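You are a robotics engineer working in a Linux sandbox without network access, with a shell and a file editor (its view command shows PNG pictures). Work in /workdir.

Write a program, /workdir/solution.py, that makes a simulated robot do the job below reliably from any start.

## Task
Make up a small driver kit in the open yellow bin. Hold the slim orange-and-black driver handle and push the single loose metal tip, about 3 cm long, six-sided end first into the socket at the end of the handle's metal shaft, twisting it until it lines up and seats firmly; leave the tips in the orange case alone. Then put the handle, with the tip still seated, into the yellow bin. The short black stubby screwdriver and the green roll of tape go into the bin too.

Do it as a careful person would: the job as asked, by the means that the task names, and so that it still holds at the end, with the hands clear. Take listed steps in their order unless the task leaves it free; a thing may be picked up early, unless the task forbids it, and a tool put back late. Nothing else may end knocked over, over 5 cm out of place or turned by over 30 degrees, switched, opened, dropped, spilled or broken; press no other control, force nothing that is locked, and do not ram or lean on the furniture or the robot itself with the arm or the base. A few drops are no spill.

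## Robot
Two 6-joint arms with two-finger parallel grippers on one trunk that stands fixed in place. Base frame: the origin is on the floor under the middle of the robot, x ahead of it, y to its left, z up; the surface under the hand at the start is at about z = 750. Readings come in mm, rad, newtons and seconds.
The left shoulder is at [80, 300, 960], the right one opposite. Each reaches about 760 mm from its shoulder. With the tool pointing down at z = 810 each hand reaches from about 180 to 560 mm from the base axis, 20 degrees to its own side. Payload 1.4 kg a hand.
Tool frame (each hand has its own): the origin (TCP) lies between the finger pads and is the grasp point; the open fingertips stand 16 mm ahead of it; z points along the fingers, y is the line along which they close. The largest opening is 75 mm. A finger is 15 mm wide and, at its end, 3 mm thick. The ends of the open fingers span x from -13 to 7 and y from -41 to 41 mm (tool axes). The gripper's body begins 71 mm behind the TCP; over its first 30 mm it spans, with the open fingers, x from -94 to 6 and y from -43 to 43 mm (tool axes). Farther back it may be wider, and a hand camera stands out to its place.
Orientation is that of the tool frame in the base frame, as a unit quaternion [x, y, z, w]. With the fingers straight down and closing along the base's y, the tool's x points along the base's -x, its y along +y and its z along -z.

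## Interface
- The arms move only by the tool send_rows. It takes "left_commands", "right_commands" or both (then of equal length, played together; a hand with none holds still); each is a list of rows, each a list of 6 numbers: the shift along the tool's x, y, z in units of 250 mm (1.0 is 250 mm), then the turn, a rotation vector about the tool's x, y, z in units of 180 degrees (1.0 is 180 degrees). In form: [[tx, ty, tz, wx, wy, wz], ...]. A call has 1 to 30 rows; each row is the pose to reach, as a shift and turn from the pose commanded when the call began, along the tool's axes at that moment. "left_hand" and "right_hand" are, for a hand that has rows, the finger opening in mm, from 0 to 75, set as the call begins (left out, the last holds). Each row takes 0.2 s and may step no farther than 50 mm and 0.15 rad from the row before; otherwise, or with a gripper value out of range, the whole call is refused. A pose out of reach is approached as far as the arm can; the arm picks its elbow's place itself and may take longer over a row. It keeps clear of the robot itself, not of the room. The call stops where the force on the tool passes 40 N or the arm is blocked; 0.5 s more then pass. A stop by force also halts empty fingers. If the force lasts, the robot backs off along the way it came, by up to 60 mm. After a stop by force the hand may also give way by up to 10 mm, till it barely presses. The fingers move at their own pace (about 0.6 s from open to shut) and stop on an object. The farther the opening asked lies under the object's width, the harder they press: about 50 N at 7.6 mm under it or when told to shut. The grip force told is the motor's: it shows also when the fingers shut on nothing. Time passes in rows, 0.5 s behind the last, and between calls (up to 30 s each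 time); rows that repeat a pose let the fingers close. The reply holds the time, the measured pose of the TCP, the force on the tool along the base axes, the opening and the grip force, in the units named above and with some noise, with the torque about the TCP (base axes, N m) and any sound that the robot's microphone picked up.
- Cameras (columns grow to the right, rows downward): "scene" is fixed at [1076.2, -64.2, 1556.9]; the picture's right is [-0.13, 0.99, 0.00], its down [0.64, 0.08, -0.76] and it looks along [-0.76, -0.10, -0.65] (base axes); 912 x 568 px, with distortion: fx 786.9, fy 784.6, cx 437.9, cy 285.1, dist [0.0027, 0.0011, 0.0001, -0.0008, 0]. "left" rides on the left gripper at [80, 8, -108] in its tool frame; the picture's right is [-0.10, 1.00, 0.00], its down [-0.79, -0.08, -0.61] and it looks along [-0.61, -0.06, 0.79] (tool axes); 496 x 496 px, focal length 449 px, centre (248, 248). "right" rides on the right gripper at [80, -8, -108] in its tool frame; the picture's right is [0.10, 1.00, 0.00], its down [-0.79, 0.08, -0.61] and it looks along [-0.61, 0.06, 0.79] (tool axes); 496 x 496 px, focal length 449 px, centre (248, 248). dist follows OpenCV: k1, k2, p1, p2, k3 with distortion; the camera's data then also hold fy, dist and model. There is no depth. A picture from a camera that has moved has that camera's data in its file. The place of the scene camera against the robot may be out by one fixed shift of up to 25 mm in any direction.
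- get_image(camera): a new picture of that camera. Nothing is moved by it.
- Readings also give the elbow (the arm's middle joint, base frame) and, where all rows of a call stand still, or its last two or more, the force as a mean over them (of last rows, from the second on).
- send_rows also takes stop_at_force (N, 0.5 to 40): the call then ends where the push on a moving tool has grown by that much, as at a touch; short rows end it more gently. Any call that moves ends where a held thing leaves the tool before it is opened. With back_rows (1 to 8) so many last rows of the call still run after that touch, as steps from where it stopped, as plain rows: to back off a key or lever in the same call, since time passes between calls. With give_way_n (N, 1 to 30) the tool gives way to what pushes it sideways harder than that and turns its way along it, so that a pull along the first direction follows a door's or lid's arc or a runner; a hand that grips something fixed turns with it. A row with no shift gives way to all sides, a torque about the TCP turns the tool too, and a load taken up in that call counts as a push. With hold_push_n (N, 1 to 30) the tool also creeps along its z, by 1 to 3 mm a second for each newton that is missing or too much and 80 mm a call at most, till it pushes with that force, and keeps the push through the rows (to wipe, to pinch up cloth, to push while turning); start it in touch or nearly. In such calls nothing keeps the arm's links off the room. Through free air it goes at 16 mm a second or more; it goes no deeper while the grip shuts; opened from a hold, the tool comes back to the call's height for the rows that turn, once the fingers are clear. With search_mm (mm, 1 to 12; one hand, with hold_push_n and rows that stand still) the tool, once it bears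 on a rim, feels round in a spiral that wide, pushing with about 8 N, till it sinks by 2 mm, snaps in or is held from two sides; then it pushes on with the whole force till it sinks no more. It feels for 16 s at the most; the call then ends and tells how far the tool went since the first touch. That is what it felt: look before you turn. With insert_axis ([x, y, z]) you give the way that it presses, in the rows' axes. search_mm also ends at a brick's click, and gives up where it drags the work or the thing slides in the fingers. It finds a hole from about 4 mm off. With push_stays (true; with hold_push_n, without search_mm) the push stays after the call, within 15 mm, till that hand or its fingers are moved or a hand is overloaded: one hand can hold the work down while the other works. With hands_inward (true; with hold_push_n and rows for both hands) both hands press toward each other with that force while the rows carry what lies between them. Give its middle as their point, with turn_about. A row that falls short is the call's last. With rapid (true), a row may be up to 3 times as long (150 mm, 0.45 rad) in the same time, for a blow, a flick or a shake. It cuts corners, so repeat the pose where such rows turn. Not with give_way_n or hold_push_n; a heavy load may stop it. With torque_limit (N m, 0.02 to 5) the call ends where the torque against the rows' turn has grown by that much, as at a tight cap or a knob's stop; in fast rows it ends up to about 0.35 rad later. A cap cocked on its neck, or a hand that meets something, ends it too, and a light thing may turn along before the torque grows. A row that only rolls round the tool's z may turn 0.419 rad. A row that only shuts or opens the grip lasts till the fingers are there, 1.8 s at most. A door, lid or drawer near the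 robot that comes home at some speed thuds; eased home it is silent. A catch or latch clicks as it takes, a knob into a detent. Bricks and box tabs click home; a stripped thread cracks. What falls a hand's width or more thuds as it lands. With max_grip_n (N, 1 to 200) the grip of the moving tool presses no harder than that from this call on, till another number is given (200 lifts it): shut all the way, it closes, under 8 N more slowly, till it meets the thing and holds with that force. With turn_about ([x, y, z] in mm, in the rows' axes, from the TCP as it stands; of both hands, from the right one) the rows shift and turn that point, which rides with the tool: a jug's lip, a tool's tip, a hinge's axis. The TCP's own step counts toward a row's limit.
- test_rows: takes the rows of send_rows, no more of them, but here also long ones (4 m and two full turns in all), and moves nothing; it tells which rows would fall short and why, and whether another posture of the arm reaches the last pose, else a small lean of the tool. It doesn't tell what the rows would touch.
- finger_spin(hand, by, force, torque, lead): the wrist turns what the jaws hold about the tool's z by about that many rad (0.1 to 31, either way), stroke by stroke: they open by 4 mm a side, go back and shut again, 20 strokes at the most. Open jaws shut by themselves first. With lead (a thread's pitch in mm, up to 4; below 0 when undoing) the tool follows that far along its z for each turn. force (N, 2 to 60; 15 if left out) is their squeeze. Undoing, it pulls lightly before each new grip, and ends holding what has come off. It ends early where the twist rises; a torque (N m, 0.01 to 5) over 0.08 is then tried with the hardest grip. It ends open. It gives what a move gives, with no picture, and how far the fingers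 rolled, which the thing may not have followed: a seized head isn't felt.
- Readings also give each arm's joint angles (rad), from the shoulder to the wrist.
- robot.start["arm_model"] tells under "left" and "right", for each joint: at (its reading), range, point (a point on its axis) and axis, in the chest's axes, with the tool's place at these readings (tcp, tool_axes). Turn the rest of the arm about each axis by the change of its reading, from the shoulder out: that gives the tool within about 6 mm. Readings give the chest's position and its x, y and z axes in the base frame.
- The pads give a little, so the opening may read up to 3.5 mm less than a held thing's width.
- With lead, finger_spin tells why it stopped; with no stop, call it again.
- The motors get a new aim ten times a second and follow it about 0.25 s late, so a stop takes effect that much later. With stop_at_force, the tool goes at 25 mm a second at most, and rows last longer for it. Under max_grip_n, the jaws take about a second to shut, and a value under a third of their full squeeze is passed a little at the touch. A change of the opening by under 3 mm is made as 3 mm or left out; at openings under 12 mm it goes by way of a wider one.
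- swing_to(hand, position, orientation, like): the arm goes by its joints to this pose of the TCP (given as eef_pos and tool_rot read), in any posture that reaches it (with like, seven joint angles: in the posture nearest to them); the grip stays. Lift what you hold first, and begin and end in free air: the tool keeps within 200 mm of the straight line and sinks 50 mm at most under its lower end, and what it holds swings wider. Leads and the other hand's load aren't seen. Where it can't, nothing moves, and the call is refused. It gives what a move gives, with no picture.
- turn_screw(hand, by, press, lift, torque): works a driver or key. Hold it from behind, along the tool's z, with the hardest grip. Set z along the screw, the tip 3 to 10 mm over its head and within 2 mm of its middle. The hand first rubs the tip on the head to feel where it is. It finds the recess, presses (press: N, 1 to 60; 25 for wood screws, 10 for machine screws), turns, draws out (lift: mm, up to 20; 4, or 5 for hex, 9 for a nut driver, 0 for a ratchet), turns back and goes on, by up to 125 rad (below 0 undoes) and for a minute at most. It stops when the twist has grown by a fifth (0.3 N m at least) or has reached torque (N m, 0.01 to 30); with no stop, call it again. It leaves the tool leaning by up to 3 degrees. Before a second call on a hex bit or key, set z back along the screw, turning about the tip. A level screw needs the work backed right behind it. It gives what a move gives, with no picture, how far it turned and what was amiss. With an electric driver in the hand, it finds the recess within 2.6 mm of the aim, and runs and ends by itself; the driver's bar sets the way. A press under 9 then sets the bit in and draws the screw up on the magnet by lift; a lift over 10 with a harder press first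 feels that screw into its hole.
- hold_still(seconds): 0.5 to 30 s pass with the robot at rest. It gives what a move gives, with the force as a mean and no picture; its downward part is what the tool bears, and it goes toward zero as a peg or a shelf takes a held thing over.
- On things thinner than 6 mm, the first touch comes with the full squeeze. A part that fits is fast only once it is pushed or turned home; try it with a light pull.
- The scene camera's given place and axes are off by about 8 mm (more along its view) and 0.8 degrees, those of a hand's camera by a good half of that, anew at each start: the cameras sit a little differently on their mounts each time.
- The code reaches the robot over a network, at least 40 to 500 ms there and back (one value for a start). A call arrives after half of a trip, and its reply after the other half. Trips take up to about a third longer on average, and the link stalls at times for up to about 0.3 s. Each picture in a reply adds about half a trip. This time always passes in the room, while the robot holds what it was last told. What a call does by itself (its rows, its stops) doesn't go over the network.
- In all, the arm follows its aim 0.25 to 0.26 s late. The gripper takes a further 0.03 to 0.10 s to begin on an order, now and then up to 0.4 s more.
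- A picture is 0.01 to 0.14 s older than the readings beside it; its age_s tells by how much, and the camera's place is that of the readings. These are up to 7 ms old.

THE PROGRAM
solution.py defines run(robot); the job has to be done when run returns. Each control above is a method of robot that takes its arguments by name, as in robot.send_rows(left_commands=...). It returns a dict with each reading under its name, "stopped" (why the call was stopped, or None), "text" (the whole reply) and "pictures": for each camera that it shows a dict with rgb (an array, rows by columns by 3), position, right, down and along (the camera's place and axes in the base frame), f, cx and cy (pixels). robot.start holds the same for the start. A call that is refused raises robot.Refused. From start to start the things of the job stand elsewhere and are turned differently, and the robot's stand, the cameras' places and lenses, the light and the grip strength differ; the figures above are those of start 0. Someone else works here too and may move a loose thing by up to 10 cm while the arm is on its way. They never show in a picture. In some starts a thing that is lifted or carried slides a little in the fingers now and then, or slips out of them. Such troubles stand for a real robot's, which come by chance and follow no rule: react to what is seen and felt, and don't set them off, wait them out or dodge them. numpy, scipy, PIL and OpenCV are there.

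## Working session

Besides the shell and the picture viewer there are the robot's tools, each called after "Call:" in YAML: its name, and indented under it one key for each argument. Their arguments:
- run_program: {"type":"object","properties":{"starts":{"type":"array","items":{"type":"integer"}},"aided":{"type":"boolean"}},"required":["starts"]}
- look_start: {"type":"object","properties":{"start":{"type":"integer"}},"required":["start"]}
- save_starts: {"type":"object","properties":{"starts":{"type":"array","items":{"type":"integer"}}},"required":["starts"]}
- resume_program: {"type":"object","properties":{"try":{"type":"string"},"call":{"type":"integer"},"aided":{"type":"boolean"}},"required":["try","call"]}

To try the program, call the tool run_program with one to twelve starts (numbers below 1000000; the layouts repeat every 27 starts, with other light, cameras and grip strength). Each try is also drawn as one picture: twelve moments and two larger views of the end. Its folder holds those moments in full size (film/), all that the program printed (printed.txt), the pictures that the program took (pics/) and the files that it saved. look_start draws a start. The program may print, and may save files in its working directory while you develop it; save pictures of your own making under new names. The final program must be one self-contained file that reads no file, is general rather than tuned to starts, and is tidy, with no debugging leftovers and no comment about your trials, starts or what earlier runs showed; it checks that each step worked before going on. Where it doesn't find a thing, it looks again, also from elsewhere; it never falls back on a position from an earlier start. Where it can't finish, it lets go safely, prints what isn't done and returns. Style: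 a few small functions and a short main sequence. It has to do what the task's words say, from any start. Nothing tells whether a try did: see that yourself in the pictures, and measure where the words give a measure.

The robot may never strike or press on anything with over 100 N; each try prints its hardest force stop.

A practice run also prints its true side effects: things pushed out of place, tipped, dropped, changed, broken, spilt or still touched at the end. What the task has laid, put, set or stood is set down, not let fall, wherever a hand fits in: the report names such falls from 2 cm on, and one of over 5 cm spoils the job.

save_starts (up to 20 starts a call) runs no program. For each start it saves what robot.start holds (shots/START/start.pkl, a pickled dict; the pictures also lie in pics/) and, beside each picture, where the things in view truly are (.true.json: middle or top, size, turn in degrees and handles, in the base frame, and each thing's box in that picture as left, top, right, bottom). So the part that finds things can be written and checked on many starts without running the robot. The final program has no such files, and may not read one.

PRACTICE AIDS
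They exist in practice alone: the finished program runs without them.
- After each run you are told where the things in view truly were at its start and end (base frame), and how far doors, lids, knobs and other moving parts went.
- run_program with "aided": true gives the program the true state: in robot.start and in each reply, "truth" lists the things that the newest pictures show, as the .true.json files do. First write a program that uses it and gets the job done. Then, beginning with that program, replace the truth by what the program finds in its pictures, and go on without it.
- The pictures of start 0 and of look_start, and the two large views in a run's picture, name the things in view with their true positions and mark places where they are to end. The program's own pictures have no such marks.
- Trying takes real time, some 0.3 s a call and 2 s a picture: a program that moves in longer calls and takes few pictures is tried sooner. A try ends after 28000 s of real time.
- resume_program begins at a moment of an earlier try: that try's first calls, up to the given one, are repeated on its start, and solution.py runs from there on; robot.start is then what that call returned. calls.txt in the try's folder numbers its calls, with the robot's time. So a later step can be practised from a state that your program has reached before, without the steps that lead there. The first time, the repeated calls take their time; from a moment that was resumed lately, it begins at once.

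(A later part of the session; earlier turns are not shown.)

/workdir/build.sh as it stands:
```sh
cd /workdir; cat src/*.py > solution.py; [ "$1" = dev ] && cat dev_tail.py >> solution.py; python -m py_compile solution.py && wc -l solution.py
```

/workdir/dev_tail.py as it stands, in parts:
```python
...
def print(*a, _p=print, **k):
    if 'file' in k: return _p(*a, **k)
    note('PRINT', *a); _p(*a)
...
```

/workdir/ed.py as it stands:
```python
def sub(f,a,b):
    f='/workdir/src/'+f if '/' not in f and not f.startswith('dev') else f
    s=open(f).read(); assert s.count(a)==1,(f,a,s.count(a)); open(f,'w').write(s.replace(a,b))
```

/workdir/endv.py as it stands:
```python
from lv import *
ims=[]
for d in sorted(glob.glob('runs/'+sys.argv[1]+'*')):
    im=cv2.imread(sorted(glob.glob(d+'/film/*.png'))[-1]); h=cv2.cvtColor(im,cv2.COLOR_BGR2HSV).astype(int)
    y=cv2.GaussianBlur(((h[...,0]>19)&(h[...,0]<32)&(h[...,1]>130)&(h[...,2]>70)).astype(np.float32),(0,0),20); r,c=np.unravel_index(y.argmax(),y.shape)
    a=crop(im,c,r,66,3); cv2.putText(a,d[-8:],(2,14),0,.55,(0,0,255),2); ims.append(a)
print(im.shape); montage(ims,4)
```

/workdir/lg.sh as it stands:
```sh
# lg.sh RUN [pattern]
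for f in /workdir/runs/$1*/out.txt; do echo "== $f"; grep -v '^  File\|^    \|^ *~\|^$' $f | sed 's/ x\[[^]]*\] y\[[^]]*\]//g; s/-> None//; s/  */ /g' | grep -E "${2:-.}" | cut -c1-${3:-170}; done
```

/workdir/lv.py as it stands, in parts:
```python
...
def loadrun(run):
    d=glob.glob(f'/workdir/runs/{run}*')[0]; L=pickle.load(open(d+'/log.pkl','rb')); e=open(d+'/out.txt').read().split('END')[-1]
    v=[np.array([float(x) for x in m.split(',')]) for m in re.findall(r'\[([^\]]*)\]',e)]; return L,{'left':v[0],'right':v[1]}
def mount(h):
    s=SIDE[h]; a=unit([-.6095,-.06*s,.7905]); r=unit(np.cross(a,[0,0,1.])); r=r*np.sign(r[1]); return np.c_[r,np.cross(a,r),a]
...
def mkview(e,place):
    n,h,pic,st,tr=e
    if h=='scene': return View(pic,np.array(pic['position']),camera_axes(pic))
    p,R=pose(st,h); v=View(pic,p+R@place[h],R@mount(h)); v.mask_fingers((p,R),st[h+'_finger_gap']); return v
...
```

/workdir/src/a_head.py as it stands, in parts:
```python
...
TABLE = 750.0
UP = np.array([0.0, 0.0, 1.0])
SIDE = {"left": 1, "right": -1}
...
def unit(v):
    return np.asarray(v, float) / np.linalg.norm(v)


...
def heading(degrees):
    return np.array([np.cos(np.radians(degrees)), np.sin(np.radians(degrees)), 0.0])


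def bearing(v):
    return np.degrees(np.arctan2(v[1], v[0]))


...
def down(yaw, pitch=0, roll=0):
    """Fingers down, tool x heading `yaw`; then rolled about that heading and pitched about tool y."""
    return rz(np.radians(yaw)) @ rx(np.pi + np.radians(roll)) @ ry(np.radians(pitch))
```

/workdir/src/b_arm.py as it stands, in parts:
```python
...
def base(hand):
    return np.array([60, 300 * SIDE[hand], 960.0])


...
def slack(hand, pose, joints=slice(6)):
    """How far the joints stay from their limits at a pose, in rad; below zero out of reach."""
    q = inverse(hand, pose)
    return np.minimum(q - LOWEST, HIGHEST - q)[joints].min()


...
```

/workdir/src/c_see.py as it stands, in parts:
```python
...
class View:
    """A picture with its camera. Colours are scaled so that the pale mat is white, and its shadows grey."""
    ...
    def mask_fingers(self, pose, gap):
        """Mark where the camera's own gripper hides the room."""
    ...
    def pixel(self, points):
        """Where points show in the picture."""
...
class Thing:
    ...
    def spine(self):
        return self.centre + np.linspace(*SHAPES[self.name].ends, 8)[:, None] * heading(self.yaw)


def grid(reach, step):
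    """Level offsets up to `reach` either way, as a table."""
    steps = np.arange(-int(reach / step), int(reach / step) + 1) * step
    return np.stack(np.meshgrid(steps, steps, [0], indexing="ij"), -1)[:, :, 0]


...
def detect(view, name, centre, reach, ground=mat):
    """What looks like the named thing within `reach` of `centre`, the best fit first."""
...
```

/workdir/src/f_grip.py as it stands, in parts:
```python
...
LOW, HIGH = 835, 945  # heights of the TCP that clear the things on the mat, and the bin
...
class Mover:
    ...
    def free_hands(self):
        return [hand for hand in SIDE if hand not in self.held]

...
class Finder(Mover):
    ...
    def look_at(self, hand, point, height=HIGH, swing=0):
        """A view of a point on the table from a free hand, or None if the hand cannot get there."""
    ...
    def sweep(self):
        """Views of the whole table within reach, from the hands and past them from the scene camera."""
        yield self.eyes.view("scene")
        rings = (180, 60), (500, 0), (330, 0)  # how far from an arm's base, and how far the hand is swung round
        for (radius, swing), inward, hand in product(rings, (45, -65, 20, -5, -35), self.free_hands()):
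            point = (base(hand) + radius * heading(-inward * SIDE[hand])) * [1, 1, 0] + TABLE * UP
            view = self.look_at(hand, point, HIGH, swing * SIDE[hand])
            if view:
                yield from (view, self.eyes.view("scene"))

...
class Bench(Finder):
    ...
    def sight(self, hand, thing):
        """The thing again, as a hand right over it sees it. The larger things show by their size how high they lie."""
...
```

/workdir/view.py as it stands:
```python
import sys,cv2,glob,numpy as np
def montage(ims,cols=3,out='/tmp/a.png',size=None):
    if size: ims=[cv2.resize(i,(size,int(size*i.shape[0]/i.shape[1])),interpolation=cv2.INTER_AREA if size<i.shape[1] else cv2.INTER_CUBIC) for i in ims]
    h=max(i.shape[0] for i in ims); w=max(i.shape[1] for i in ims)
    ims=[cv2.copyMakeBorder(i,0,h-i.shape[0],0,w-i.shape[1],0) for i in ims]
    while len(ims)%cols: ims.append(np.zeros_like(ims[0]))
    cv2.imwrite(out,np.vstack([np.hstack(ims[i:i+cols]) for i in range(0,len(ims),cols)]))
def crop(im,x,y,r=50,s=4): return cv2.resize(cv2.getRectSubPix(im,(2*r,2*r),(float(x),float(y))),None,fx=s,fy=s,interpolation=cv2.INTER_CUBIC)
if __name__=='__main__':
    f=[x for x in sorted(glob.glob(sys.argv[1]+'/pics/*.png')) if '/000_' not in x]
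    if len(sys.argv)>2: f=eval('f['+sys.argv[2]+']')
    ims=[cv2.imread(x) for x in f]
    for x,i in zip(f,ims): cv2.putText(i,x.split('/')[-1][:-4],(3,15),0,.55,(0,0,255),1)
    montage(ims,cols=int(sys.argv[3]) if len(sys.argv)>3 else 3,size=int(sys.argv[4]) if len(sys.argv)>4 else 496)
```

```bash
cd /workdir; cat src/e_eyes.py; cat > /tmp/h2.py <<'E'
from lv import *
L,place=loadrun('071_start238')
pic=[e for e in L if e[1]=='left'][0][2]
G=np.array([330,50,767.])+grid(600,10)
given={'left':np.array([80,8,-108.]),'right':np.array([80,-8,-108.])}
def station(hand,point,swing,height=HIGH):
    yaw=bearing(base(hand)-point)+swing
    for pitch in (10,0,-10,-20,-30,-40):
        R=down(yaw,pitch); eye,sight=R@given[hand],R@[-0.55,0,1]
        p=point-eye+sight*(height+eye[2]-point[2])/sight[2]
        out=(p-base(hand))*[1,1,0]
        pose=p+unit(out)*max(0,240-np.linalg.norm(out)),R
        if slack(hand,pose)>0.1: return pose
def cover(st):
    C=np.zeros(G.shape[:2])
    for hand in SIDE:
        for radius,swing,inward in st:
            point=(base(hand)+radius*heading(-inward*SIDE[hand]))*[1,1,0]+TABLE*UP
            ps=station(hand,point,swing*SIDE[hand])
            if not ps: print('none',hand,radius,swing,inward); continue
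            v=View(pic,ps[0]+ps[1]@given[hand],ps[1]@mount(hand)); v.mask_fingers(ps,75)
            seen=cv2.remap(v.open,v.pixel(G),None,cv2.INTER_NEAREST)*(((G-v.origin)@v.axes)[...,2]>0)
            C+=cv2.erode(seen,cv2.getStructuringElement(cv2.MORPH_ELLIPSE,(7,7)))
    return C
def draw(C):
    im=cv2.applyColorMap(np.clip(C*60,0,255).astype(np.uint8),cv2.COLORMAP_VIRIDIS)
    im=cv2.resize(im,None,fx=5,fy=5,interpolation=cv2.INTER_NEAREST)
    px=lambda p:(int((p[1]+550)/2+2),int((p[0]+270)/2+2))
    for h in SIDE:
        for r in (180,600): cv2.circle(im,px(base(h)),r//2,(0,0,255),1)
    cv2.circle(im,px((73,477)),4,(255,255,255),-1)
    return im
A=[(r,s,i) for (r,s) in ((180,60),(500,0),(330,0)) for i in (45,-65,20,-5,-35)]
B=A+[(180,60,-95)]
Cc=A+[(180,0,-95)]
cv2.imwrite('/tmp/a.png',np.hstack([draw(cover(s)) for s in (A,B,Cc)]))
E
PYTHONPATH=$PYTHONPATH:. python /tmp/h2.py | cut -c1-220
```

```text
# ---------------------------------------------------------------- the cameras

def camera_axes(picture):
    return np.column_stack([picture["right"], picture["down"], picture["along"]])


def fingertips(gray):
    """The pixels of the two open fingertips, which stand dark before a brighter ground."""
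    gray, found = cv2.GaussianBlur(gray, (0, 0), 0.8), []
    for left, top in ((50, 120), (296, 120)):
        window = gray[top:top + 170, left:left + 150]
        level = (np.percentile(window[-25:], 15) + np.median(window[:60])) / 2
        labels, _ = ndimage.label(window <= level)
        rows, columns = np.nonzero(labels == 1 + np.bincount(labels[-1], minlength=2)[1:].argmax())
        first = rows.min(initial=170)
        found.append([left + np.median(np.append(columns[rows <= first + 3], 75)), top + first - 0.5])
    return np.array(found)


class Eyes:
    """Takes views. Learns from the fingertips where each hand camera sits, and keeps a map of the bare mat."""

    def __init__(self, robot, arms):
        self.robot, self.arms = robot, arms
        self.given, self.place, self.axes, self.brightest = {}, {}, {}, {}
        for hand in SIDE:
            picture, (p, R) = robot.start["pictures"][hand], arms.pose(hand)
            self.given[hand] = self.place[hand] = (picture["position"] - p) @ R
            self.axes[hand] = R.T @ camera_axes(picture)
            self.brightest[hand] = picture["rgb"].mean(2)
        self.bare = np.zeros(FLOOR.shape[:2])

    def calibrate(self, hand, picture):
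        """Place a hand's camera by the wide open fingertips, 78 mm apart, in its pictures."""
        self.brightest[hand] = np.maximum(self.brightest[hand], picture["rgb"].mean(2))
        flat = (fingertips(self.brightest[hand]) + 0.5 - [picture["cx"], picture["cy"]]) / picture["f"]
        rays = np.c_[flat, [1, 1]] @ self.axes[hand].T
        rays /= rays[:, 2:]
        place = [6, 0, 16] - rays.mean(0) * 78 / (rays[1, 1] - rays[0, 1])
        if np.linalg.norm(place - self.given[hand]) < 16 and abs(rays[0, 0] - rays[1, 0]) < 0.03:
            self.place[hand] = place

    def view(self, camera):
        """A new view from the scene camera or from a hand."""
        picture = self.arms.listen(self.robot.get_image(camera=camera))["pictures"][camera]
        if camera == "scene":
            return View(picture, np.array(picture["position"]), camera_axes(picture))
        if self.arms.gap(camera) > 73:
            self.calibrate(camera, picture)
        p, R = self.arms.pose(camera)
        view = View(picture, p + R @ self.place[camera], R @ self.axes[camera])
        view.mask_fingers((p, R), self.arms.gap(camera))
        return view

    def chart(self, view, centre, reach):
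        """Enter in the map what a view shows round a point."""
        near = np.linalg.norm((FLOOR - centre)[..., :2], axis=-1) < reach
        self.bare = np.where(near, view.rate(mat, FLOOR, self.bare), self.bare)

    def mark(self, thing, bare):
        """Enter a thing's place in the map as bare or as taken."""
        apart = np.linalg.norm((FLOOR[:, :, None] - thing.spine())[..., :2], axis=-1).min(-1)
        self.bare[apart < SHAPES[thing.name].radius + 15] = bare

    def room(self, points):
        """How far points lie from anything but bare mat."""
        free = ndimage.distance_transform_edt(np.pad(self.bare[1:-1, 1:-1] > 0.5, 1)) * 10
        return ndimage.map_coordinates(free, (np.array(points) - FLOOR[0, 0]).T[:2] / 10, order=1).T
```

View /tmp/a.png

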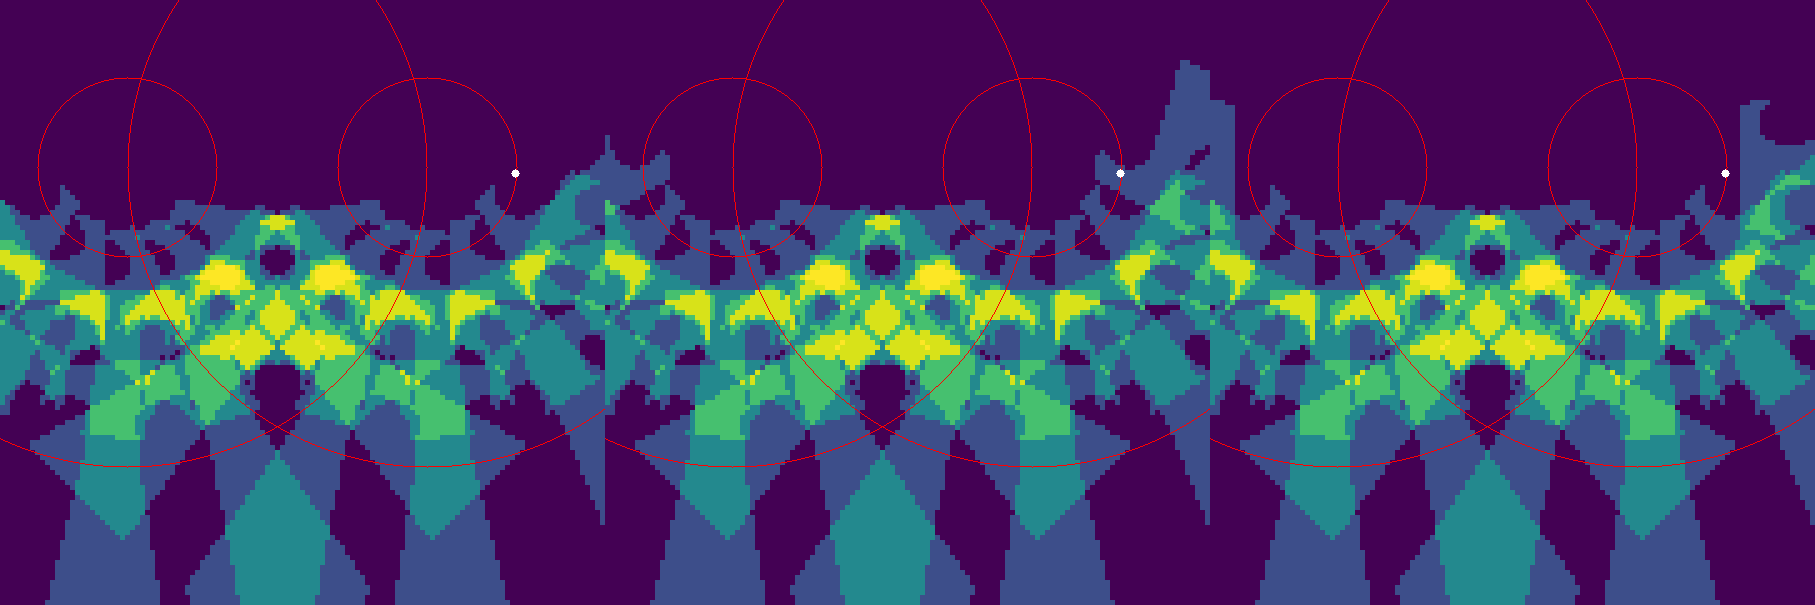

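```bash
cd /workdir; sed -i '/^A=/,$d' /tmp/h2.py; cat >> /tmp/h2.py <<'E'
def mk(rings,ins): return [(r,s,i) for (r,s) in rings for i in ins]
I=(45,-65,20,-5,-35,-90)
sets=[mk(((180,60),(500,0),(330,0)),I), mk(((180,60),(500,0),(330,0),(200,-60)),I), mk(((180,60),(500,0),(330,0),(200,90)),I),
mk(((180,60),(500,0),(330,0),(150,-90)),I),mk(((180,60),(500,0),(330,0),(230,-90)),I),mk(((180,60),(500,0),(330,0),(150,-60)),I)]
ims=[draw(cover(s))[:480] for s in sets]
cv2.imwrite('/tmp/a.png',np.vstack([np.hstack(ims[:3]),np.hstack(ims[3:])]))
E
PYTHONPATH=$PYTHONPATH:. python /tmp/h2.py | cut -c1-220 | head -30
```

```text
(no output)
```

View /tmp/a.png

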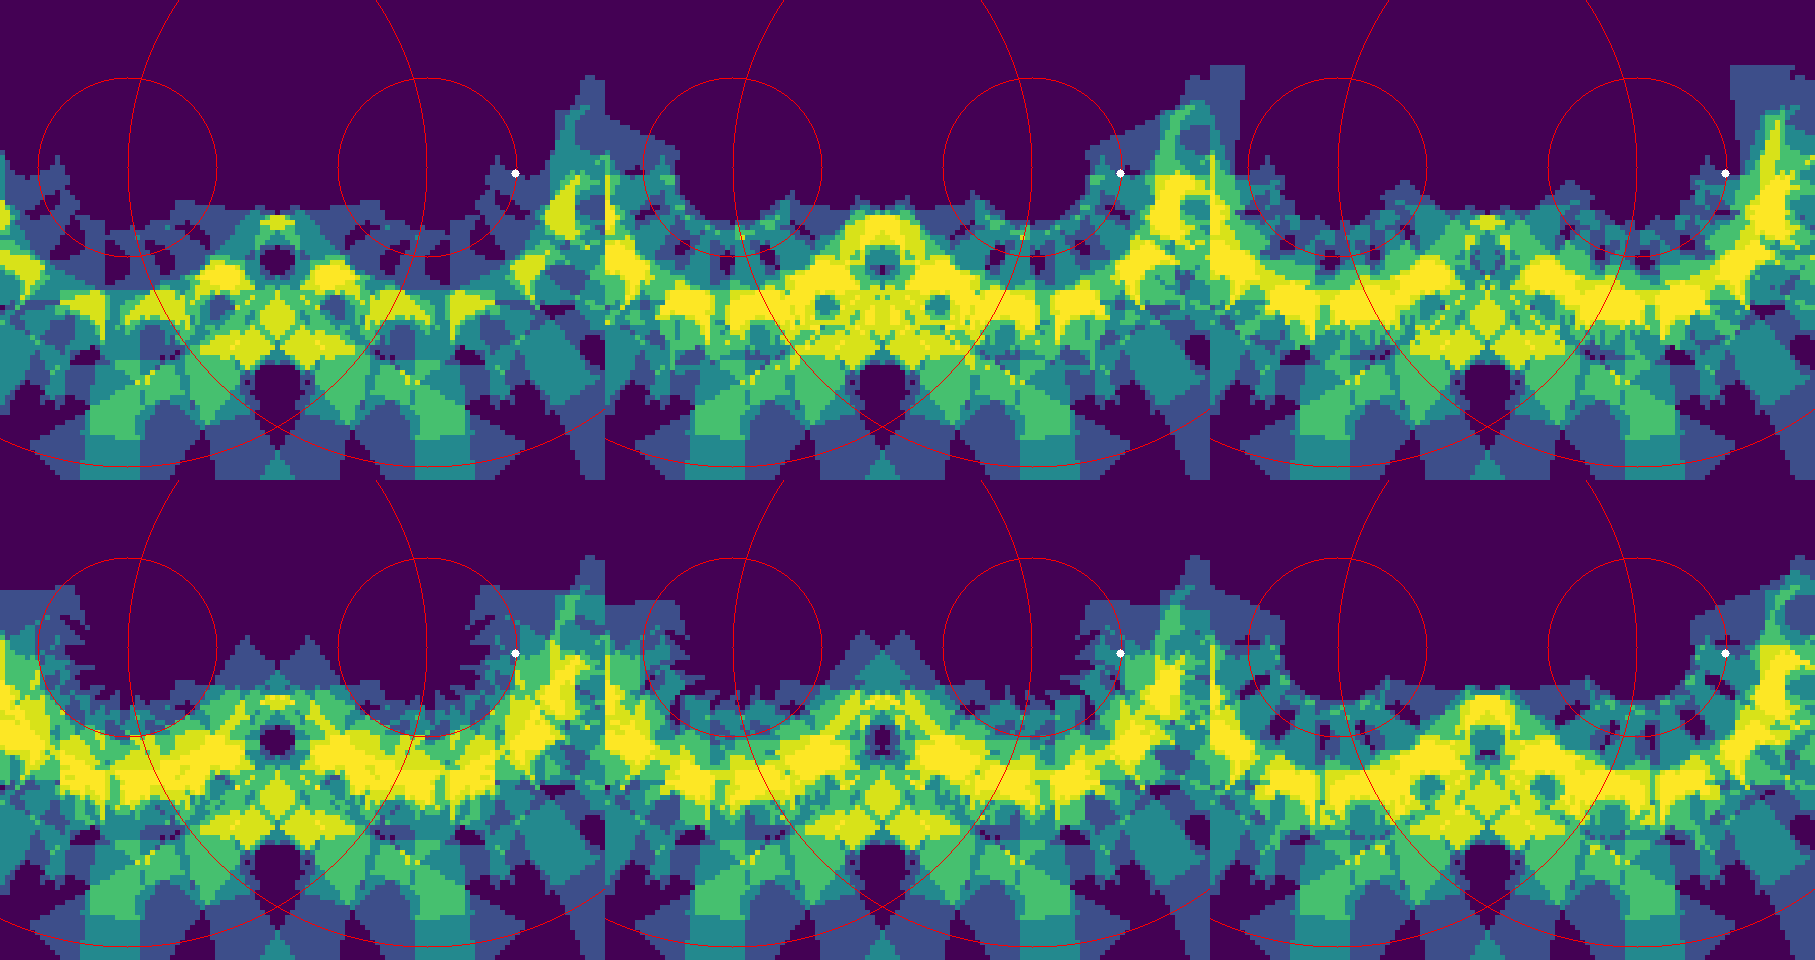

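```bash
cd /workdir; sed -i '/^I=/,$d' /tmp/h2.py; cat >> /tmp/h2.py <<'E'
I=(45,-65,20,-5,-35); J=(45,-70,20,-10,-40)
sets=[mk(((150,-90),(500,0),(330,0)),I), mk(((180,-90),(500,0),(330,0)),I), mk(((150,-90),(500,0),(330,0),(180,60)),I),
mk(((150,-90),(500,0),(330,0)),J),mk(((180,-75),(500,0),(330,0)),J),mk(((180,-90),(500,0),(330,0),(180,60)),J)]
ims=[draw(cover(s))[:480] for s in sets]
cv2.imwrite('/tmp/a.png',np.vstack([np.hstack(ims[:3]),np.hstack(ims[3:])]))
for r in (150,180):
  for i in (-65,-70): print(r,i,station('left',(base('left')+r*heading(-i))*[1,1,0]+TABLE*UP,-90))
E
PYTHONPATH=$PYTHONPATH:. python /tmp/h2.py | cut -c1-220 | head -30
```

```text
150 -65 (array([ 87.4, 538.4, 945. ]), array([[-0.9,  0.4, -0.2],
       [ 0.4,  0.9,  0.1],
       [ 0.2,  0. , -1. ]]))
150 -70 (array([ 66.5, 539.9, 945. ]), array([[-0.9,  0.3, -0.2],
       [ 0.3,  0.9,  0.1],
       [ 0.2,  0. , -1. ]]))
180 -65 (array([100.1, 536.6, 945. ]), array([[-0.9,  0.4, -0.2],
       [ 0.4,  0.9,  0.1],
       [ 0.2,  0. , -1. ]]))
180 -70 (array([ 79.3, 539.2, 945. ]), array([[-0.9,  0.3, -0.2],
       [ 0.3,  0.9,  0.1],
       [ 0.2,  0. , -1. ]]))
```

View /tmp/a.png

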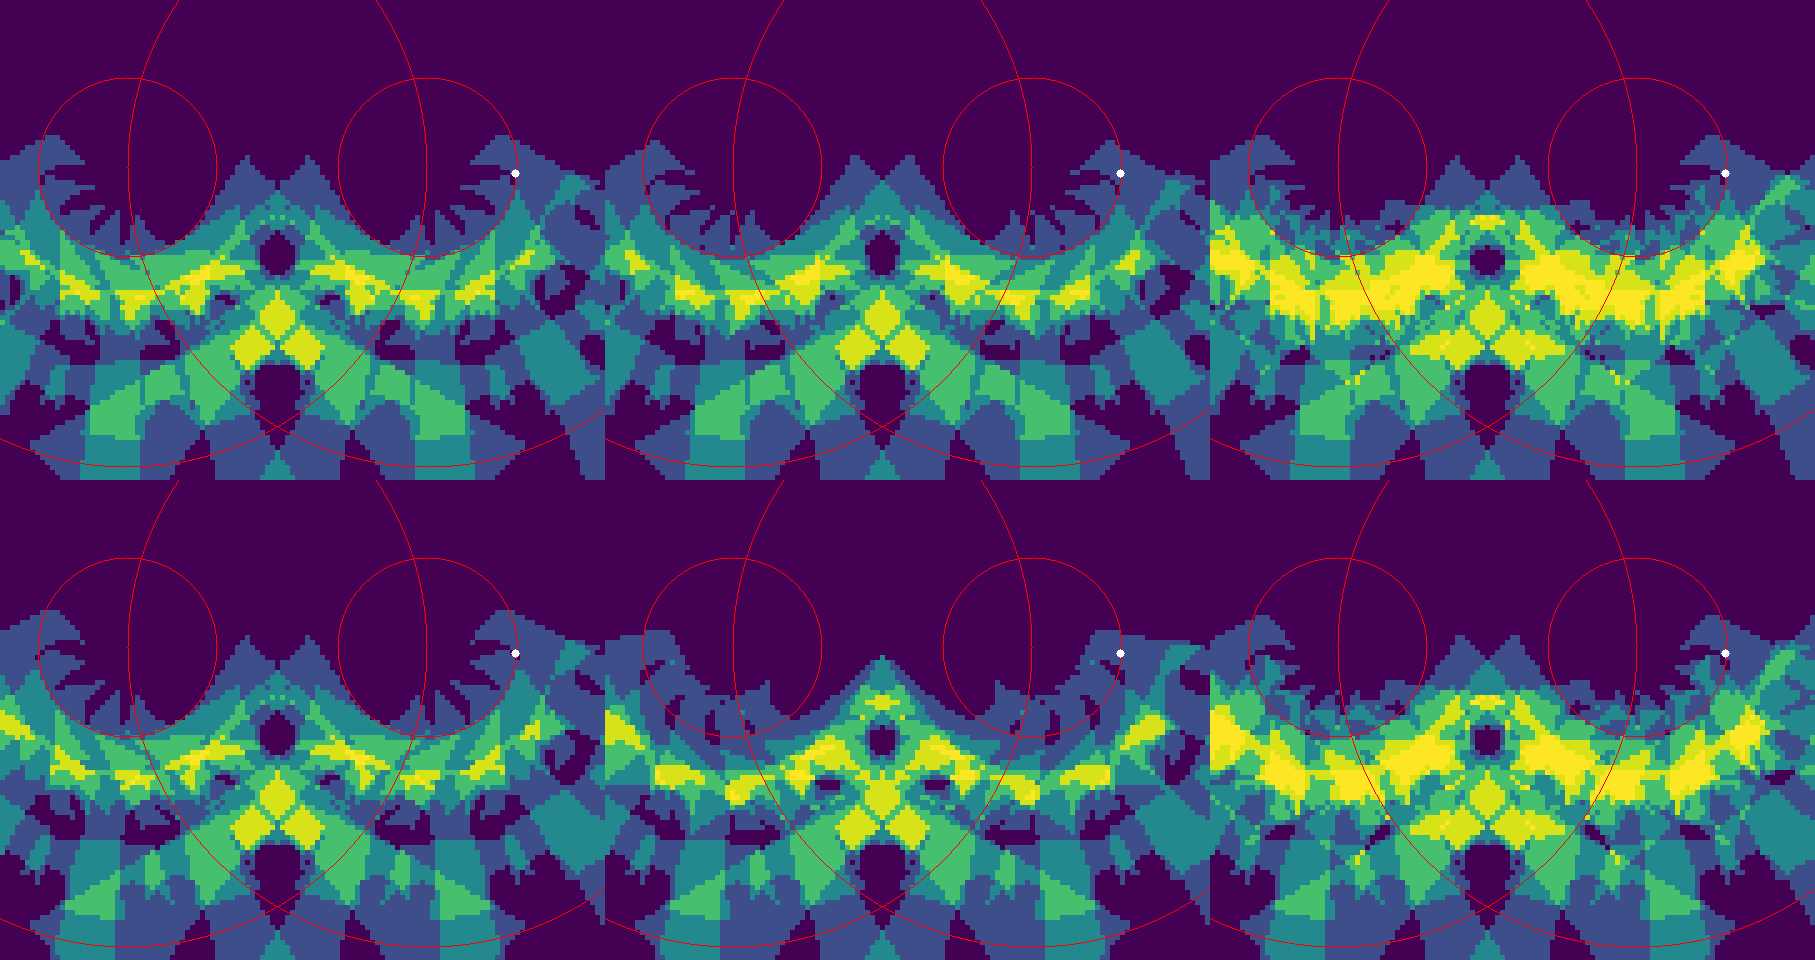

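```bash
cd /workdir; cat > /tmp/e.py <<'E'
from ed import sub
sub('f_grip.py','''        rings = (180, 60), (500, 0), (330, 0)  # how far from an arm's base, and how far the hand is swung round
        for (radius, swing), inward, hand in product(rings, (45, -65, 20, -5, -35), self.free_hands()):
            point = (base(hand) + radius * heading(-inward * SIDE[hand])) * [1, 1, 0] + TABLE * UP
            view = self.look_at(hand, point, HIGH, swing * SIDE[hand])
''','''        rings = (180, 60), (500, 0), (160, -90), (330, 0)  # how far from an arm's base, and how the hand is swung
        for (radius, swing), inward, hand in product(rings, (45, 20, -5, -35, -65, -90), self.free_hands()):
            point = (base(hand) + radius * heading(-inward * SIDE[hand])) * [1, 1, 0] + TABLE * UP
            view = abs(point[1]) < 650 and self.look_at(hand, point, HIGH, swing * SIDE[hand])
''')
E
PYTHONPATH=$PYTHONPATH:. python /tmp/e.py; sh build.sh dev; echo "ATTEMPTS = 3" >> solution.py; cat src/h_main.py; grep -n "" runs/071_start238/calls.txt | sed -n 270,310p | cut -c1-150
```

```text
1642 solution.py


# ---------------------------------------------------------------- the job

BIN_PLACES = {  # from the back wall and from the centre line, the best first
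    "handle": [(122, -26), (122, -14)],
    "stubby": [(122, 18), (122, 28), (122, 6)],
    "tape": [(187, 0), (196, 0), (160, 0)]}
ATTEMPTS = 7


def bin_poses(box, name, pitch):
    """Where the hand can set a thing down in the bin, leaning so that its body stays between the walls."""
    nearest = min(122 - 1.1 * pitch, 166)
    poses = [(box.point(max(along, nearest), across, 15), down(box.yaw + 180, pitch, -0.62 * across))
             for along, across in BIN_PLACES[name]]
    return [pose for pose in poses if slack("right", raised(pose, 20)) > 0.04]


def bin_pitch(box, name):
    """The most upright pitch of the hand at which it reaches most of a thing's places in the bin."""
    return max(range(-20 if name == "tape" else 0, -46, -5), key=lambda pitch: len(bin_poses(box, name, pitch)))


def bin_grips(name, pitch):
    """Grips for going into the bin. The handle is taken near its butt, to keep the tip off the back wall."""
    return wall_grips([pitch]) if name == "tape" else [Grip(0, pitch, -24 * (name == "handle") - pitch / 5)]


def survey(bench):
    """Map the bare mat and find the bin."""
    bench.clear_hands()
    bench.eyes.chart(bench.eyes.view("scene"), FLOOR[0, 0], np.inf)
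    bench.find_bin()


def seat_tip(bench):
    """Take handle and tip and join them, unless the tip is seated."""
    if bench.arms.latched:
        return
    parts = [("handle", "left", HANDLE_GRIPS), ("tip", "right", TIP_GRIPS)]
    mating = Mating(bench)
    for _ in range(4):
        for part in parts[::-1] if bench.setbacks % 2 else parts:
            bench.fetch(*part)
        if mating.measure():
            return mating.seat()
        bench.lay_down("right", "right", TIP_GRIPS)
    raise Failed("the tip does not sit well in the fingers")


def set_into_bin(bench, name):
    """Take a thing and set it down on the bin's floor or, where that is full, on what lies there."""
    held = max(bin_pitch(bench.bin, name), -28)
    bench.fetch(name, "right", bin_grips(name, held))
    for leeway, k in product((15, 45), range(len(BIN_PLACES[name]))):
        if name == "handle" and not bench.arms.latched:
            raise Failed("the tip has come out of the handle")
        bench.look_at_bin(bench.bin)
        pitch = min(held, bin_pitch(bench.bin, name))
        poses = bin_poses(bench.bin, name, pitch)
        if k < len(poses) and bench.put("right", poses[k], max(leeway, 15 + held - pitch)):
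            return
    raise Failed(f"the {name} could not be set down in the bin")


def stow(bench, name):
    """Bring a thing into the bin, and see that it is there."""
    if not bench.in_bin(name):
        if name == "handle":
            seat_tip(bench)
        set_into_bin(bench, name)
        if not bench.in_bin(name):
            raise Failed(f"the {name} does not show in the bin")
    bench.stowed.add(name)


def persist(bench, step, *arguments):
    """Try a step till it works; returns whether it did."""
    for attempt in range(ATTEMPTS):
        try:
            step(bench, *arguments)
            return True
        except (Failed, ValueError) as failure:
            print(f"Setback: {failure}.")
            bench.setbacks += 1
            bench.recover()
            if attempt:
                bench.clear_hands()
    return False


def report(bench):
    if not bench.arms.latched:
        print("Not done: the tip is not seated in the handle.")
    for name in BIN_PLACES:
        if name not in bench.stowed:
            print(f"Not done: the {name} is not in the bin.")


def run(robot):
    bench = Bench(robot)
    if persist(bench, survey):
        if persist(bench, seat_tip):
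            persist(bench, stow, "handle")
        persist(bench, stow, "stubby")
        persist(bench, stow, "tape")
    bench.clear_hands()
    report(bench)
270:270 726.2 s send_rows
271:271 729.6 s send_rows
272:272 731.7 s send_rows
273:273 731.8 s get_image
274:274 743.3 s send_rows
275:275 743.4 s get_image
276:276 754.1 s send_rows
277:277 754.9 s send_rows
278:278 757.8 s send_rows
279:279 758.5 s send_rows
280:280 760.4 s send_rows
281:281 761.8 s send_rows
282:282 761.9 s test_rows
283:283 766.0 s send_rows
284:284 766.0 s get_image
285:285 768.1 s test_rows
286:286 772.1 s send_rows
287:287 774.8 s send_rows
288:288 775.8 s send_rows
289:289 776.5 s send_rows
290:290 777.5 s send_rows
291:291 779.3 s send_rows
292:292 780.7 s send_rows
293:293 780.9 s test_rows
294:294 784.5 s send_rows
295:295 784.6 s get_image
296:296 795.1 s get_image
297:297 806.2 s test_rows
298:298 810.6 s send_rows
299:299 810.7 s test_rows
300:300 810.8 s test_rows
301:301 815.4 s send_rows
302:302 816.4 s send_rows
303:303 816.5 s get_image
304:304 816.9 s get_image
305:305 833.4 s test_rows
306:306 838.1 s send_rows
307:307 839.1 s send_rows
308:308 839.2 s test_rows
309:309 839.3 s test_rows
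310:310 843.9 s send_rows
```

Call:
run_program:
  starts: [184,238,265,292]

```text
start 184: the program ran to its end; ended at 1122 s after 490 calls; force stops 0; side effects: none; picture: runs/072_start184/film.png
truly, at the start (base frame, mm): bit handle middle [226.0, 297.0, 759.0], turned -45.0 degrees; parts bin middle [555.0, 21.0, 816.0], turned 136.0 degrees; insulating tape middle [366.0, 272.0, 759.0], turned 56.0 degrees; stubby screwdriver middle [73.0, 477.0, 766.0], turned -57.0 degrees; laptop bottom shell middle [529.0, 434.0, 775.0], turned 135.0 degrees; T10 star bit middle [350.0, 117.0, 752.0], turned -45.0 degrees; laptop display middle [550.0, 435.0, 758.0], turned 135.0 degrees; tweezers middle [214.0, 505.0, 754.0], turned 135.0 degrees; tweezers leg middle [211.0, 498.0, 754.0], turned to -0.0 degrees (shut 0.0, open 6.0); soldering iron cord middle [713.0, 251.0, 778.0]; white aerial wire middle [670.0, 473.0, 762.0]; display hinge rail middle [711.0, 336.0, 754.0], turned -138.0 degrees; steel parts dish middle [233.0, 587.0, 759.0], turned 131.0 degrees; disc drive tray middle [733.0, 233.0, 764.0], slid to 0.0 (shut 0.0, open 95.0); laptop speaker middle [396.0, 641.0, 756.0], turned 150.0 degrees; grey aerial wire middle [698.0, 491.0, 769.0]
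truly, at the end (base frame, mm): bit handle middle [619.0, 17.0, 763.0], turned -39.0 degrees; parts bin middle [563.0, 21.0, 812.0], turned 136.0 degrees; insulating tape middle [589.0, 71.0, 787.0], turned 96.0 degrees; stubby screwdriver middle [589.0, 67.0, 770.0], turned -139.0 degrees; tweezers middle [214.0, 505.0, 754.0], turned 135.0 degrees; tweezers leg middle [211.0, 498.0, 754.0], turned to -0.0 degrees (shut 0.0, open 6.0); steel parts dish middle [233.0, 587.0, 759.0], turned 131.0 degrees; laptop bottom shell middle [529.0, 434.0, 775.0], turned 135.0 degrees; laptop display middle [550.0, 435.0, 758.0], turned 135.0 degrees; bit case lid middle [401.0, 680.0, 753.0], turned to 180.0 degrees (shut 0.0, open 180.0); latch block middle [385.0, 710.0, 757.0], turned 155.0 degrees; fan rotor middle [571.0, 622.0, 765.0], turned to 0.0 degrees (shut 0.0, open 360.0); small plastic cup middle [85.0, 693.0, 772.0], turned 135.0 degrees; white aerial wire middle [670.0, 473.0, 762.0]; cleaning pen middle [400.0, 794.0, 756.0], turned 33.0 degrees; grey aerial wire middle [698.0, 491.0, 769.0]
truly, parts that move: tweezers leg turns from 0 (shut) to 6 (open) degrees: -0 at the start, -0 to -0 on the way, -0 at the end; disc drive tray slides from 0 (shut) to 95 (open) mm: 0 at the start, 0 to 0 on the way, 0 at the end; bit case lid turns from 0 (shut) to 180 (open) degrees: 180 at the start, 180 to 180 on the way, 180 at the end; fan rotor turns from 0 (shut) to 360 (open) degrees: 0 at the start, 0 to 0 on the way, 0 at the end; bench socket switch turns from -14 (shut) to 14 (open) degrees: -14 at the start, -14 to -14 on the way, -14 at the end; disc drive eject button slides from 0 (shut) to 2 (open) mm: -0 at the start, -0 to -0 on the way, -0 at the end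; multimeter dial turns from 0 (shut) to 120 (open) degrees: 0 at the start, 0 to 0 on the way, 0 at the end

start 238: the program ran to its end; ended at 3220 s after 1135 calls; force stops 0; side effects: none; picture: runs/072_start238/film.png
truly, at the start (base frame, mm): bit handle middle [226.0, 297.0, 759.0], turned -45.0 degrees; parts bin middle [555.0, 21.0, 816.0], turned 136.0 degrees; insulating tape middle [366.0, 272.0, 759.0], turned 56.0 degrees; stubby screwdriver middle [73.0, 477.0, 766.0], turned -57.0 degrees; laptop bottom shell middle [529.0, 434.0, 775.0], turned 135.0 degrees; T10 star bit middle [350.0, 117.0, 752.0], turned -45.0 degrees; laptop display middle [550.0, 435.0, 758.0], turned 135.0 degrees; soldering iron cord middle [713.0, 251.0, 778.0]; white aerial wire middle [670.0, 473.0, 762.0]; display hinge rail middle [711.0, 336.0, 754.0], turned -138.0 degrees; disc drive tray middle [733.0, 233.0, 764.0], slid to 0.0 (shut 0.0, open 95.0); laptop speaker middle [396.0, 641.0, 756.0], turned 150.0 degrees; grey aerial wire middle [698.0, 491.0, 769.0]; disc drive middle [743.0, 238.0, 765.0], turned 142.0 degrees; palm rest middle [752.0, 241.0, 756.0], turned 135.0 degrees; fan rotor middle [571.0, 622.0, 765.0], turned to 0.0 degrees (shut 0.0, open 360.0)
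truly, at the end (base frame, mm): parts bin middle [564.0, 24.0, 812.0], turned 136.0 degrees; insulating tape middle [583.0, 74.0, 784.0], turned 120.0 degrees; stubby screwdriver middle [588.0, 83.0, 770.0], turned -164.0 degrees; tweezers middle [214.0, 505.0, 754.0], turned 135.0 degrees; tweezers leg middle [211.0, 498.0, 754.0], turned to -0.0 degrees (shut 0.0, open 6.0); steel parts dish middle [233.0, 587.0, 759.0], turned 131.0 degrees; laptop bottom shell middle [529.0, 434.0, 775.0], turned 135.0 degrees; laptop speaker middle [396.0, 641.0, 756.0], turned 150.0 degrees; laptop display middle [550.0, 435.0, 758.0], turned 135.0 degrees; modem card middle [362.0, 667.0, 754.0], turned 123.0 degrees; bit case lid middle [401.0, 680.0, 753.0], turned to 180.0 degrees (shut 0.0, open 180.0); latch block middle [385.0, 710.0, 757.0], turned 155.0 degrees; radio card middle [430.0, 696.0, 754.0], turned 143.0 degrees; fan rotor middle [571.0, 622.0, 765.0], turned to 0.0 degrees (shut 0.0, open 360.0); small plastic cup middle [85.0, 693.0, 772.0], turned 135.0 degrees; washer middle [481.0, 732.0, 754.0], turned 134.0 degrees
truly, parts that move: disc drive tray slides from 0 (shut) to 95 (open) mm: 0 at the start, 0 to 0 on the way, 0 at the end; fan rotor turns from 0 (shut) to 360 (open) degrees: 0 at the start, 0 to 0 on the way, 0 at the end; bit case lid turns from 0 (shut) to 180 (open) degrees: 180 at the start, 180 to 180 on the way, 180 at the end; tweezers leg turns from 0 (shut) to 6 (open) degrees: -0 at the start, -0 to -0 on the way, -0 at the end; bench socket switch turns from -14 (shut) to 14 (open) degrees: -14 at the start, -14 to -14 on the way, -14 at the end; disc drive eject button slides from 0 (shut) to 2 (open) mm: -0 at the start,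 -0 to -0 on the way, -0 at the end; multimeter dial turns from 0 (shut) to 120 (open) degrees: 0 at the start, 0 to 0 on the way, 0 at the end
Setback: the stubby does not show in the bin.
Setback: the stubby was not found.
Setback: the stubby was not found.
Not done: the stubby is not in the bin.

start 265: the program ran to its end; ended at 1191 s after 485 calls; force stops 0; side effects: none; picture: runs/072_start265/film.png
truly, at the start (base frame, mm): bit handle middle [226.0, 297.0, 759.0], turned -45.0 degrees; parts bin middle [555.0, 21.0, 816.0], turned 136.0 degrees; insulating tape middle [366.0, 272.0, 759.0], turned 56.0 degrees; stubby screwdriver middle [73.0, 477.0, 766.0], turned -57.0 degrees; laptop bottom shell middle [529.0, 434.0, 775.0], turned 135.0 degrees; laptop display middle [550.0, 435.0, 758.0], turned 135.0 degrees; T10 star bit middle [350.0, 117.0, 752.0], turned -45.0 degrees; tweezers leg middle [211.0, 498.0, 754.0], turned to -0.0 degrees (shut 0.0, open 6.0); soldering iron cord middle [713.0, 251.0, 778.0]; white aerial wire middle [670.0, 473.0, 762.0]; display hinge rail middle [711.0, 336.0, 754.0], turned -138.0 degrees; steel parts dish middle [233.0, 587.0, 759.0], turned 131.0 degrees; laptop speaker middle [396.0, 641.0, 756.0], turned 150.0 degrees; disc drive tray middle [733.0, 233.0, 764.0], slid to 0.0 (shut 0.0, open 95.0); grey aerial wire middle [698.0, 491.0, 769.0]; disc drive middle [743.0, 238.0, 765.0], turned 142.0 degrees
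truly, at the end (base frame, mm): bit handle middle [618.0, 17.0, 763.0], turned -42.0 degrees; parts bin middle [563.0, 19.0, 812.0], turned 136.0 degrees; insulating tape middle [584.0, 69.0, 787.0], turned 89.0 degrees; stubby screwdriver middle [584.0, 70.0, 770.0], turned -138.0 degrees; tweezers middle [214.0, 505.0, 754.0], turned 135.0 degrees; tweezers leg middle [211.0, 498.0, 754.0], turned to -0.0 degrees (shut 0.0, open 6.0); steel parts dish middle [233.0, 587.0, 759.0], turned 131.0 degrees; laptop bottom shell middle [529.0, 434.0, 775.0], turned 135.0 degrees; laptop speaker middle [396.0, 641.0, 756.0], turned 150.0 degrees; laptop display middle [550.0, 435.0, 758.0], turned 135.0 degrees; modem card middle [362.0, 667.0, 754.0], turned 123.0 degrees; bit case lid middle [401.0, 680.0, 753.0], turned to 180.0 degrees (shut 0.0, open 180.0); latch block middle [385.0, 710.0, 757.0], turned 155.0 degrees; radio card middle [430.0, 696.0, 754.0], turned 143.0 degrees; fan rotor middle [571.0, 622.0, 765.0], turned to 0.0 degrees (shut 0.0, open 360.0); small plastic cup middle [85.0, 693.0, 772.0], turned 135.0 degrees
truly, parts that move: tweezers leg turns from 0 (shut) to 6 (open) degrees: -0 at the start, -0 to -0 on the way, -0 at the end; disc drive tray slides from 0 (shut) to 95 (open) mm: 0 at the start, 0 to 0 on the way, 0 at the end; bit case lid turns from 0 (shut) to 180 (open) degrees: 180 at the start, 180 to 180 on the way, 180 at the end; fan rotor turns from 0 (shut) to 360 (open) degrees: 0 at the start, 0 to 0 on the way, 0 at the end; bench socket switch turns from -14 (shut) to 14 (open) degrees: -14 at the start, -14 to -14 on the way, -14 at the end; disc drive eject button slides from 0 (shut) to 2 (open) mm: -0 at the start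, -0 to -0 on the way, -0 at the end; multimeter dial turns from 0 (shut) to 120 (open) degrees: 0 at the start, 0 to 0 on the way, 0 at the end
Setback: a move was cut short: stopped in row 5 (left hand): the held thing left the tool; the commanded pose is now the measured one.

start 292: the program ran to its end; ended at 925 s after 444 calls; force stops 0; side effects: none; picture: runs/072_start292/film.png
truly, at the start (base frame, mm): bit handle middle [226.0, 297.0, 759.0], turned -45.0 degrees; parts bin middle [555.0, 21.0, 816.0], turned 136.0 degrees; insulating tape middle [366.0, 272.0, 759.0], turned 56.0 degrees; stubby screwdriver middle [73.0, 477.0, 766.0], turned -57.0 degrees; laptop bottom shell middle [529.0, 434.0, 775.0], turned 135.0 degrees; laptop display middle [550.0, 435.0, 758.0], turned 135.0 degrees; tweezers middle [214.0, 505.0, 754.0], turned 135.0 degrees; tweezers leg middle [211.0, 498.0, 754.0], turned to -0.0 degrees (shut 0.0, open 6.0); soldering iron cord middle [713.0, 251.0, 778.0]; white aerial wire middle [670.0, 473.0, 762.0]; display hinge rail middle [711.0, 336.0, 754.0], turned -138.0 degrees; steel parts dish middle [233.0, 587.0, 759.0], turned 131.0 degrees; laptop speaker middle [396.0, 641.0, 756.0], turned 150.0 degrees; disc drive tray middle [733.0, 233.0, 764.0], slid to 0.0 (shut 0.0, open 95.0); grey aerial wire middle [698.0, 491.0, 769.0]; disc drive middle [743.0, 238.0, 765.0], turned 142.0 degrees
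truly, at the end (base frame, mm): parts bin middle [563.0, 17.0, 812.0], turned 136.0 degrees; insulating tape middle [603.0, 57.0, 782.0], turned 91.0 degrees; tweezers middle [214.0, 505.0, 754.0], turned 135.0 degrees; tweezers leg middle [211.0, 498.0, 754.0], turned to -0.0 degrees (shut 0.0, open 6.0); steel parts dish middle [233.0, 587.0, 759.0], turned 131.0 degrees; laptop bottom shell middle [529.0, 434.0, 775.0], turned 135.0 degrees; laptop speaker middle [396.0, 641.0, 756.0], turned 150.0 degrees; laptop display middle [550.0, 435.0, 758.0], turned 135.0 degrees; modem card middle [362.0, 667.0, 754.0], turned 123.0 degrees; bit case lid middle [401.0, 680.0, 753.0], turned to 180.0 degrees (shut 0.0, open 180.0); latch block middle [385.0, 710.0, 757.0], turned 155.0 degrees; radio card middle [430.0, 696.0, 754.0], turned 143.0 degrees; rubber foot middle [443.0, 701.0, 754.0], turned 175.0 degrees; spring clip middle [451.0, 705.0, 754.0], turned 135.0 degrees; fan rotor middle [571.0, 622.0, 765.0], turned to 0.0 degrees (shut 0.0, open 360.0); long screw middle [495.0, 723.0, 755.0], turned 160.0 degrees
truly, parts that move: tweezers leg turns from 0 (shut) to 6 (open) degrees: -0 at the start, -0 to -0 on the way, -0 at the end; disc drive tray slides from 0 (shut) to 95 (open) mm: 0 at the start, 0 to 0 on the way, 0 at the end; bit case lid turns from 0 (shut) to 180 (open) degrees: 180 at the start, 180 to 180 on the way, 180 at the end; bench socket switch turns from -14 (shut) to 14 (open) degrees: -14 at the start, -14 to -14 on the way, -14 at the end; fan rotor turns from 0 (shut) to 360 (open) degrees: 0 at the start, 0 to 0 on the way, 0 at the end; disc drive eject button slides from 0 (shut) to 2 (open) mm: -0 at the start, -0 to -0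 on the way, -0 at the end
Setback: a move was cut short: out of reach.
```

```bash
cd /workdir; sh lg.sh 072_start238 'in_bin|put |Setback|FAIL' 170 | head -20; python endv.py 072
```

```text
== /workdir/runs/072_start238/out.txt
 [50] put left [333.1 227.4 765. ] 14
[169] in_bin handle -> False 
 [180] put left [326.5 163.9 765. ] 14
[214] put right [607.2 43. 768. ] 27
[227] in_bin handle -> True 
[227] in_bin stubby -> False 
 [438] put left [330.7 173.9 765. ] 14
[472] put right [588.5 73.5 768. ] 32
[483] in_bin stubby -> False 
[483] PRINT Setback: the stubby does not show in the bin.
[490] in_bin stubby -> False 
[747] PRINT Setback: the stubby was not found.
[762] in_bin stubby -> False 
[1019] PRINT Setback: the stubby was not found.
[1031] in_bin tape -> False 
 [1065] put left [336. 170. 765.] 14
[1101] put right [600.7 66.7 768. ] 32
[1116] put right [600.7 66.6 768. ] 45
[1127] in_bin tape -> True 
(400, 640, 3)
```

View /tmp/a.png

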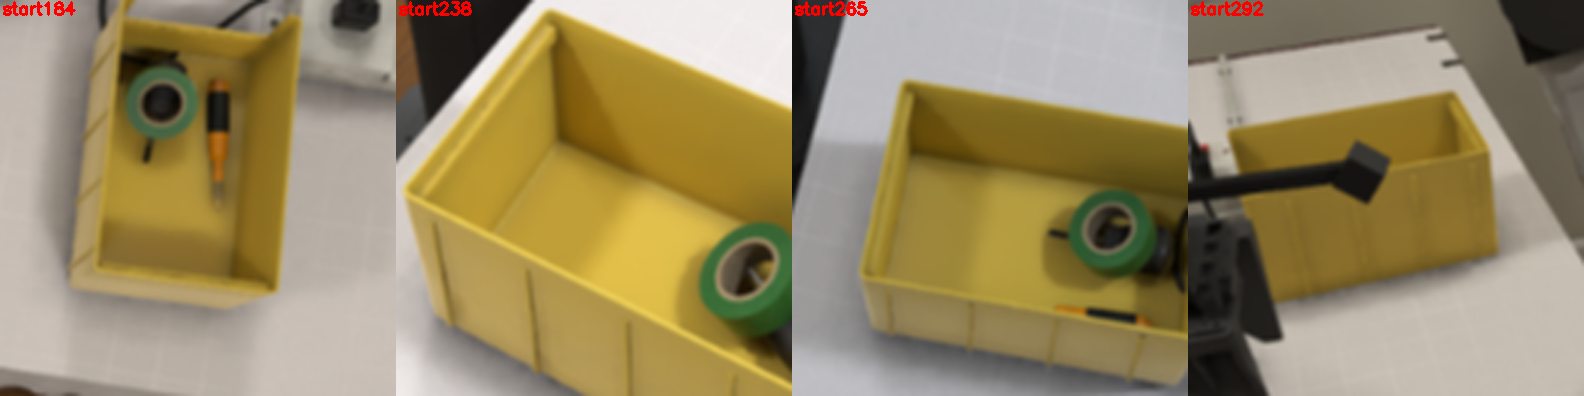

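```bash
cd /workdir; cat > /tmp/h3.py <<'E'
from lv import *
ims=[]
for run,a,b in (('072_start238',472,491),('072_start292',425,444)):
    L,place=loadrun(run)
    for e in L:
        if e[1]=='right' and a<=e[0]<=b:
            v=mkview(e,place); im=np.ascontiguousarray(e[2]['rgb'][...,::-1])
            f=detect(v,'stubby',np.array([563,21,750.]),140,yellow); print(run,e[0],[(t.centre.round(),t.yaw,round(float(t.score),2)) for t in f])
            for t in f[:1]:
                for p in v.pixel(t.spine()[None])[0]: cv2.circle(im,(int(p[0]),int(p[1])),2,(0,0,255),-1)
            cv2.putText(im,f'{run} {e[0]}',(3,18),0,.6,(0,0,255),2); ims.append(im)
montage(ims[:4],4,size=496)
E
PYTHONPATH=$PYTHONPATH:. python /tmp/h3.py | cut -c1-220
```

```text
072_start238 472 [(array([519.,  14., 767.]), np.int64(56), 0.18), (array([651., 121., 767.]), np.int64(270), 0.09)]
072_start238 483 [(array([656., 131., 767.]), np.int64(218), 0.47), (array([661.,  83., 767.]), np.int64(109), 0.03)]
072_start238 490 [(array([660., 140., 767.]), np.int64(210), 0.49), (array([666.,  73., 767.]), np.int64(223), 0.03)]
072_start292 436 [(array([659.,  70., 767.]), np.int64(232), 0.17)]
```

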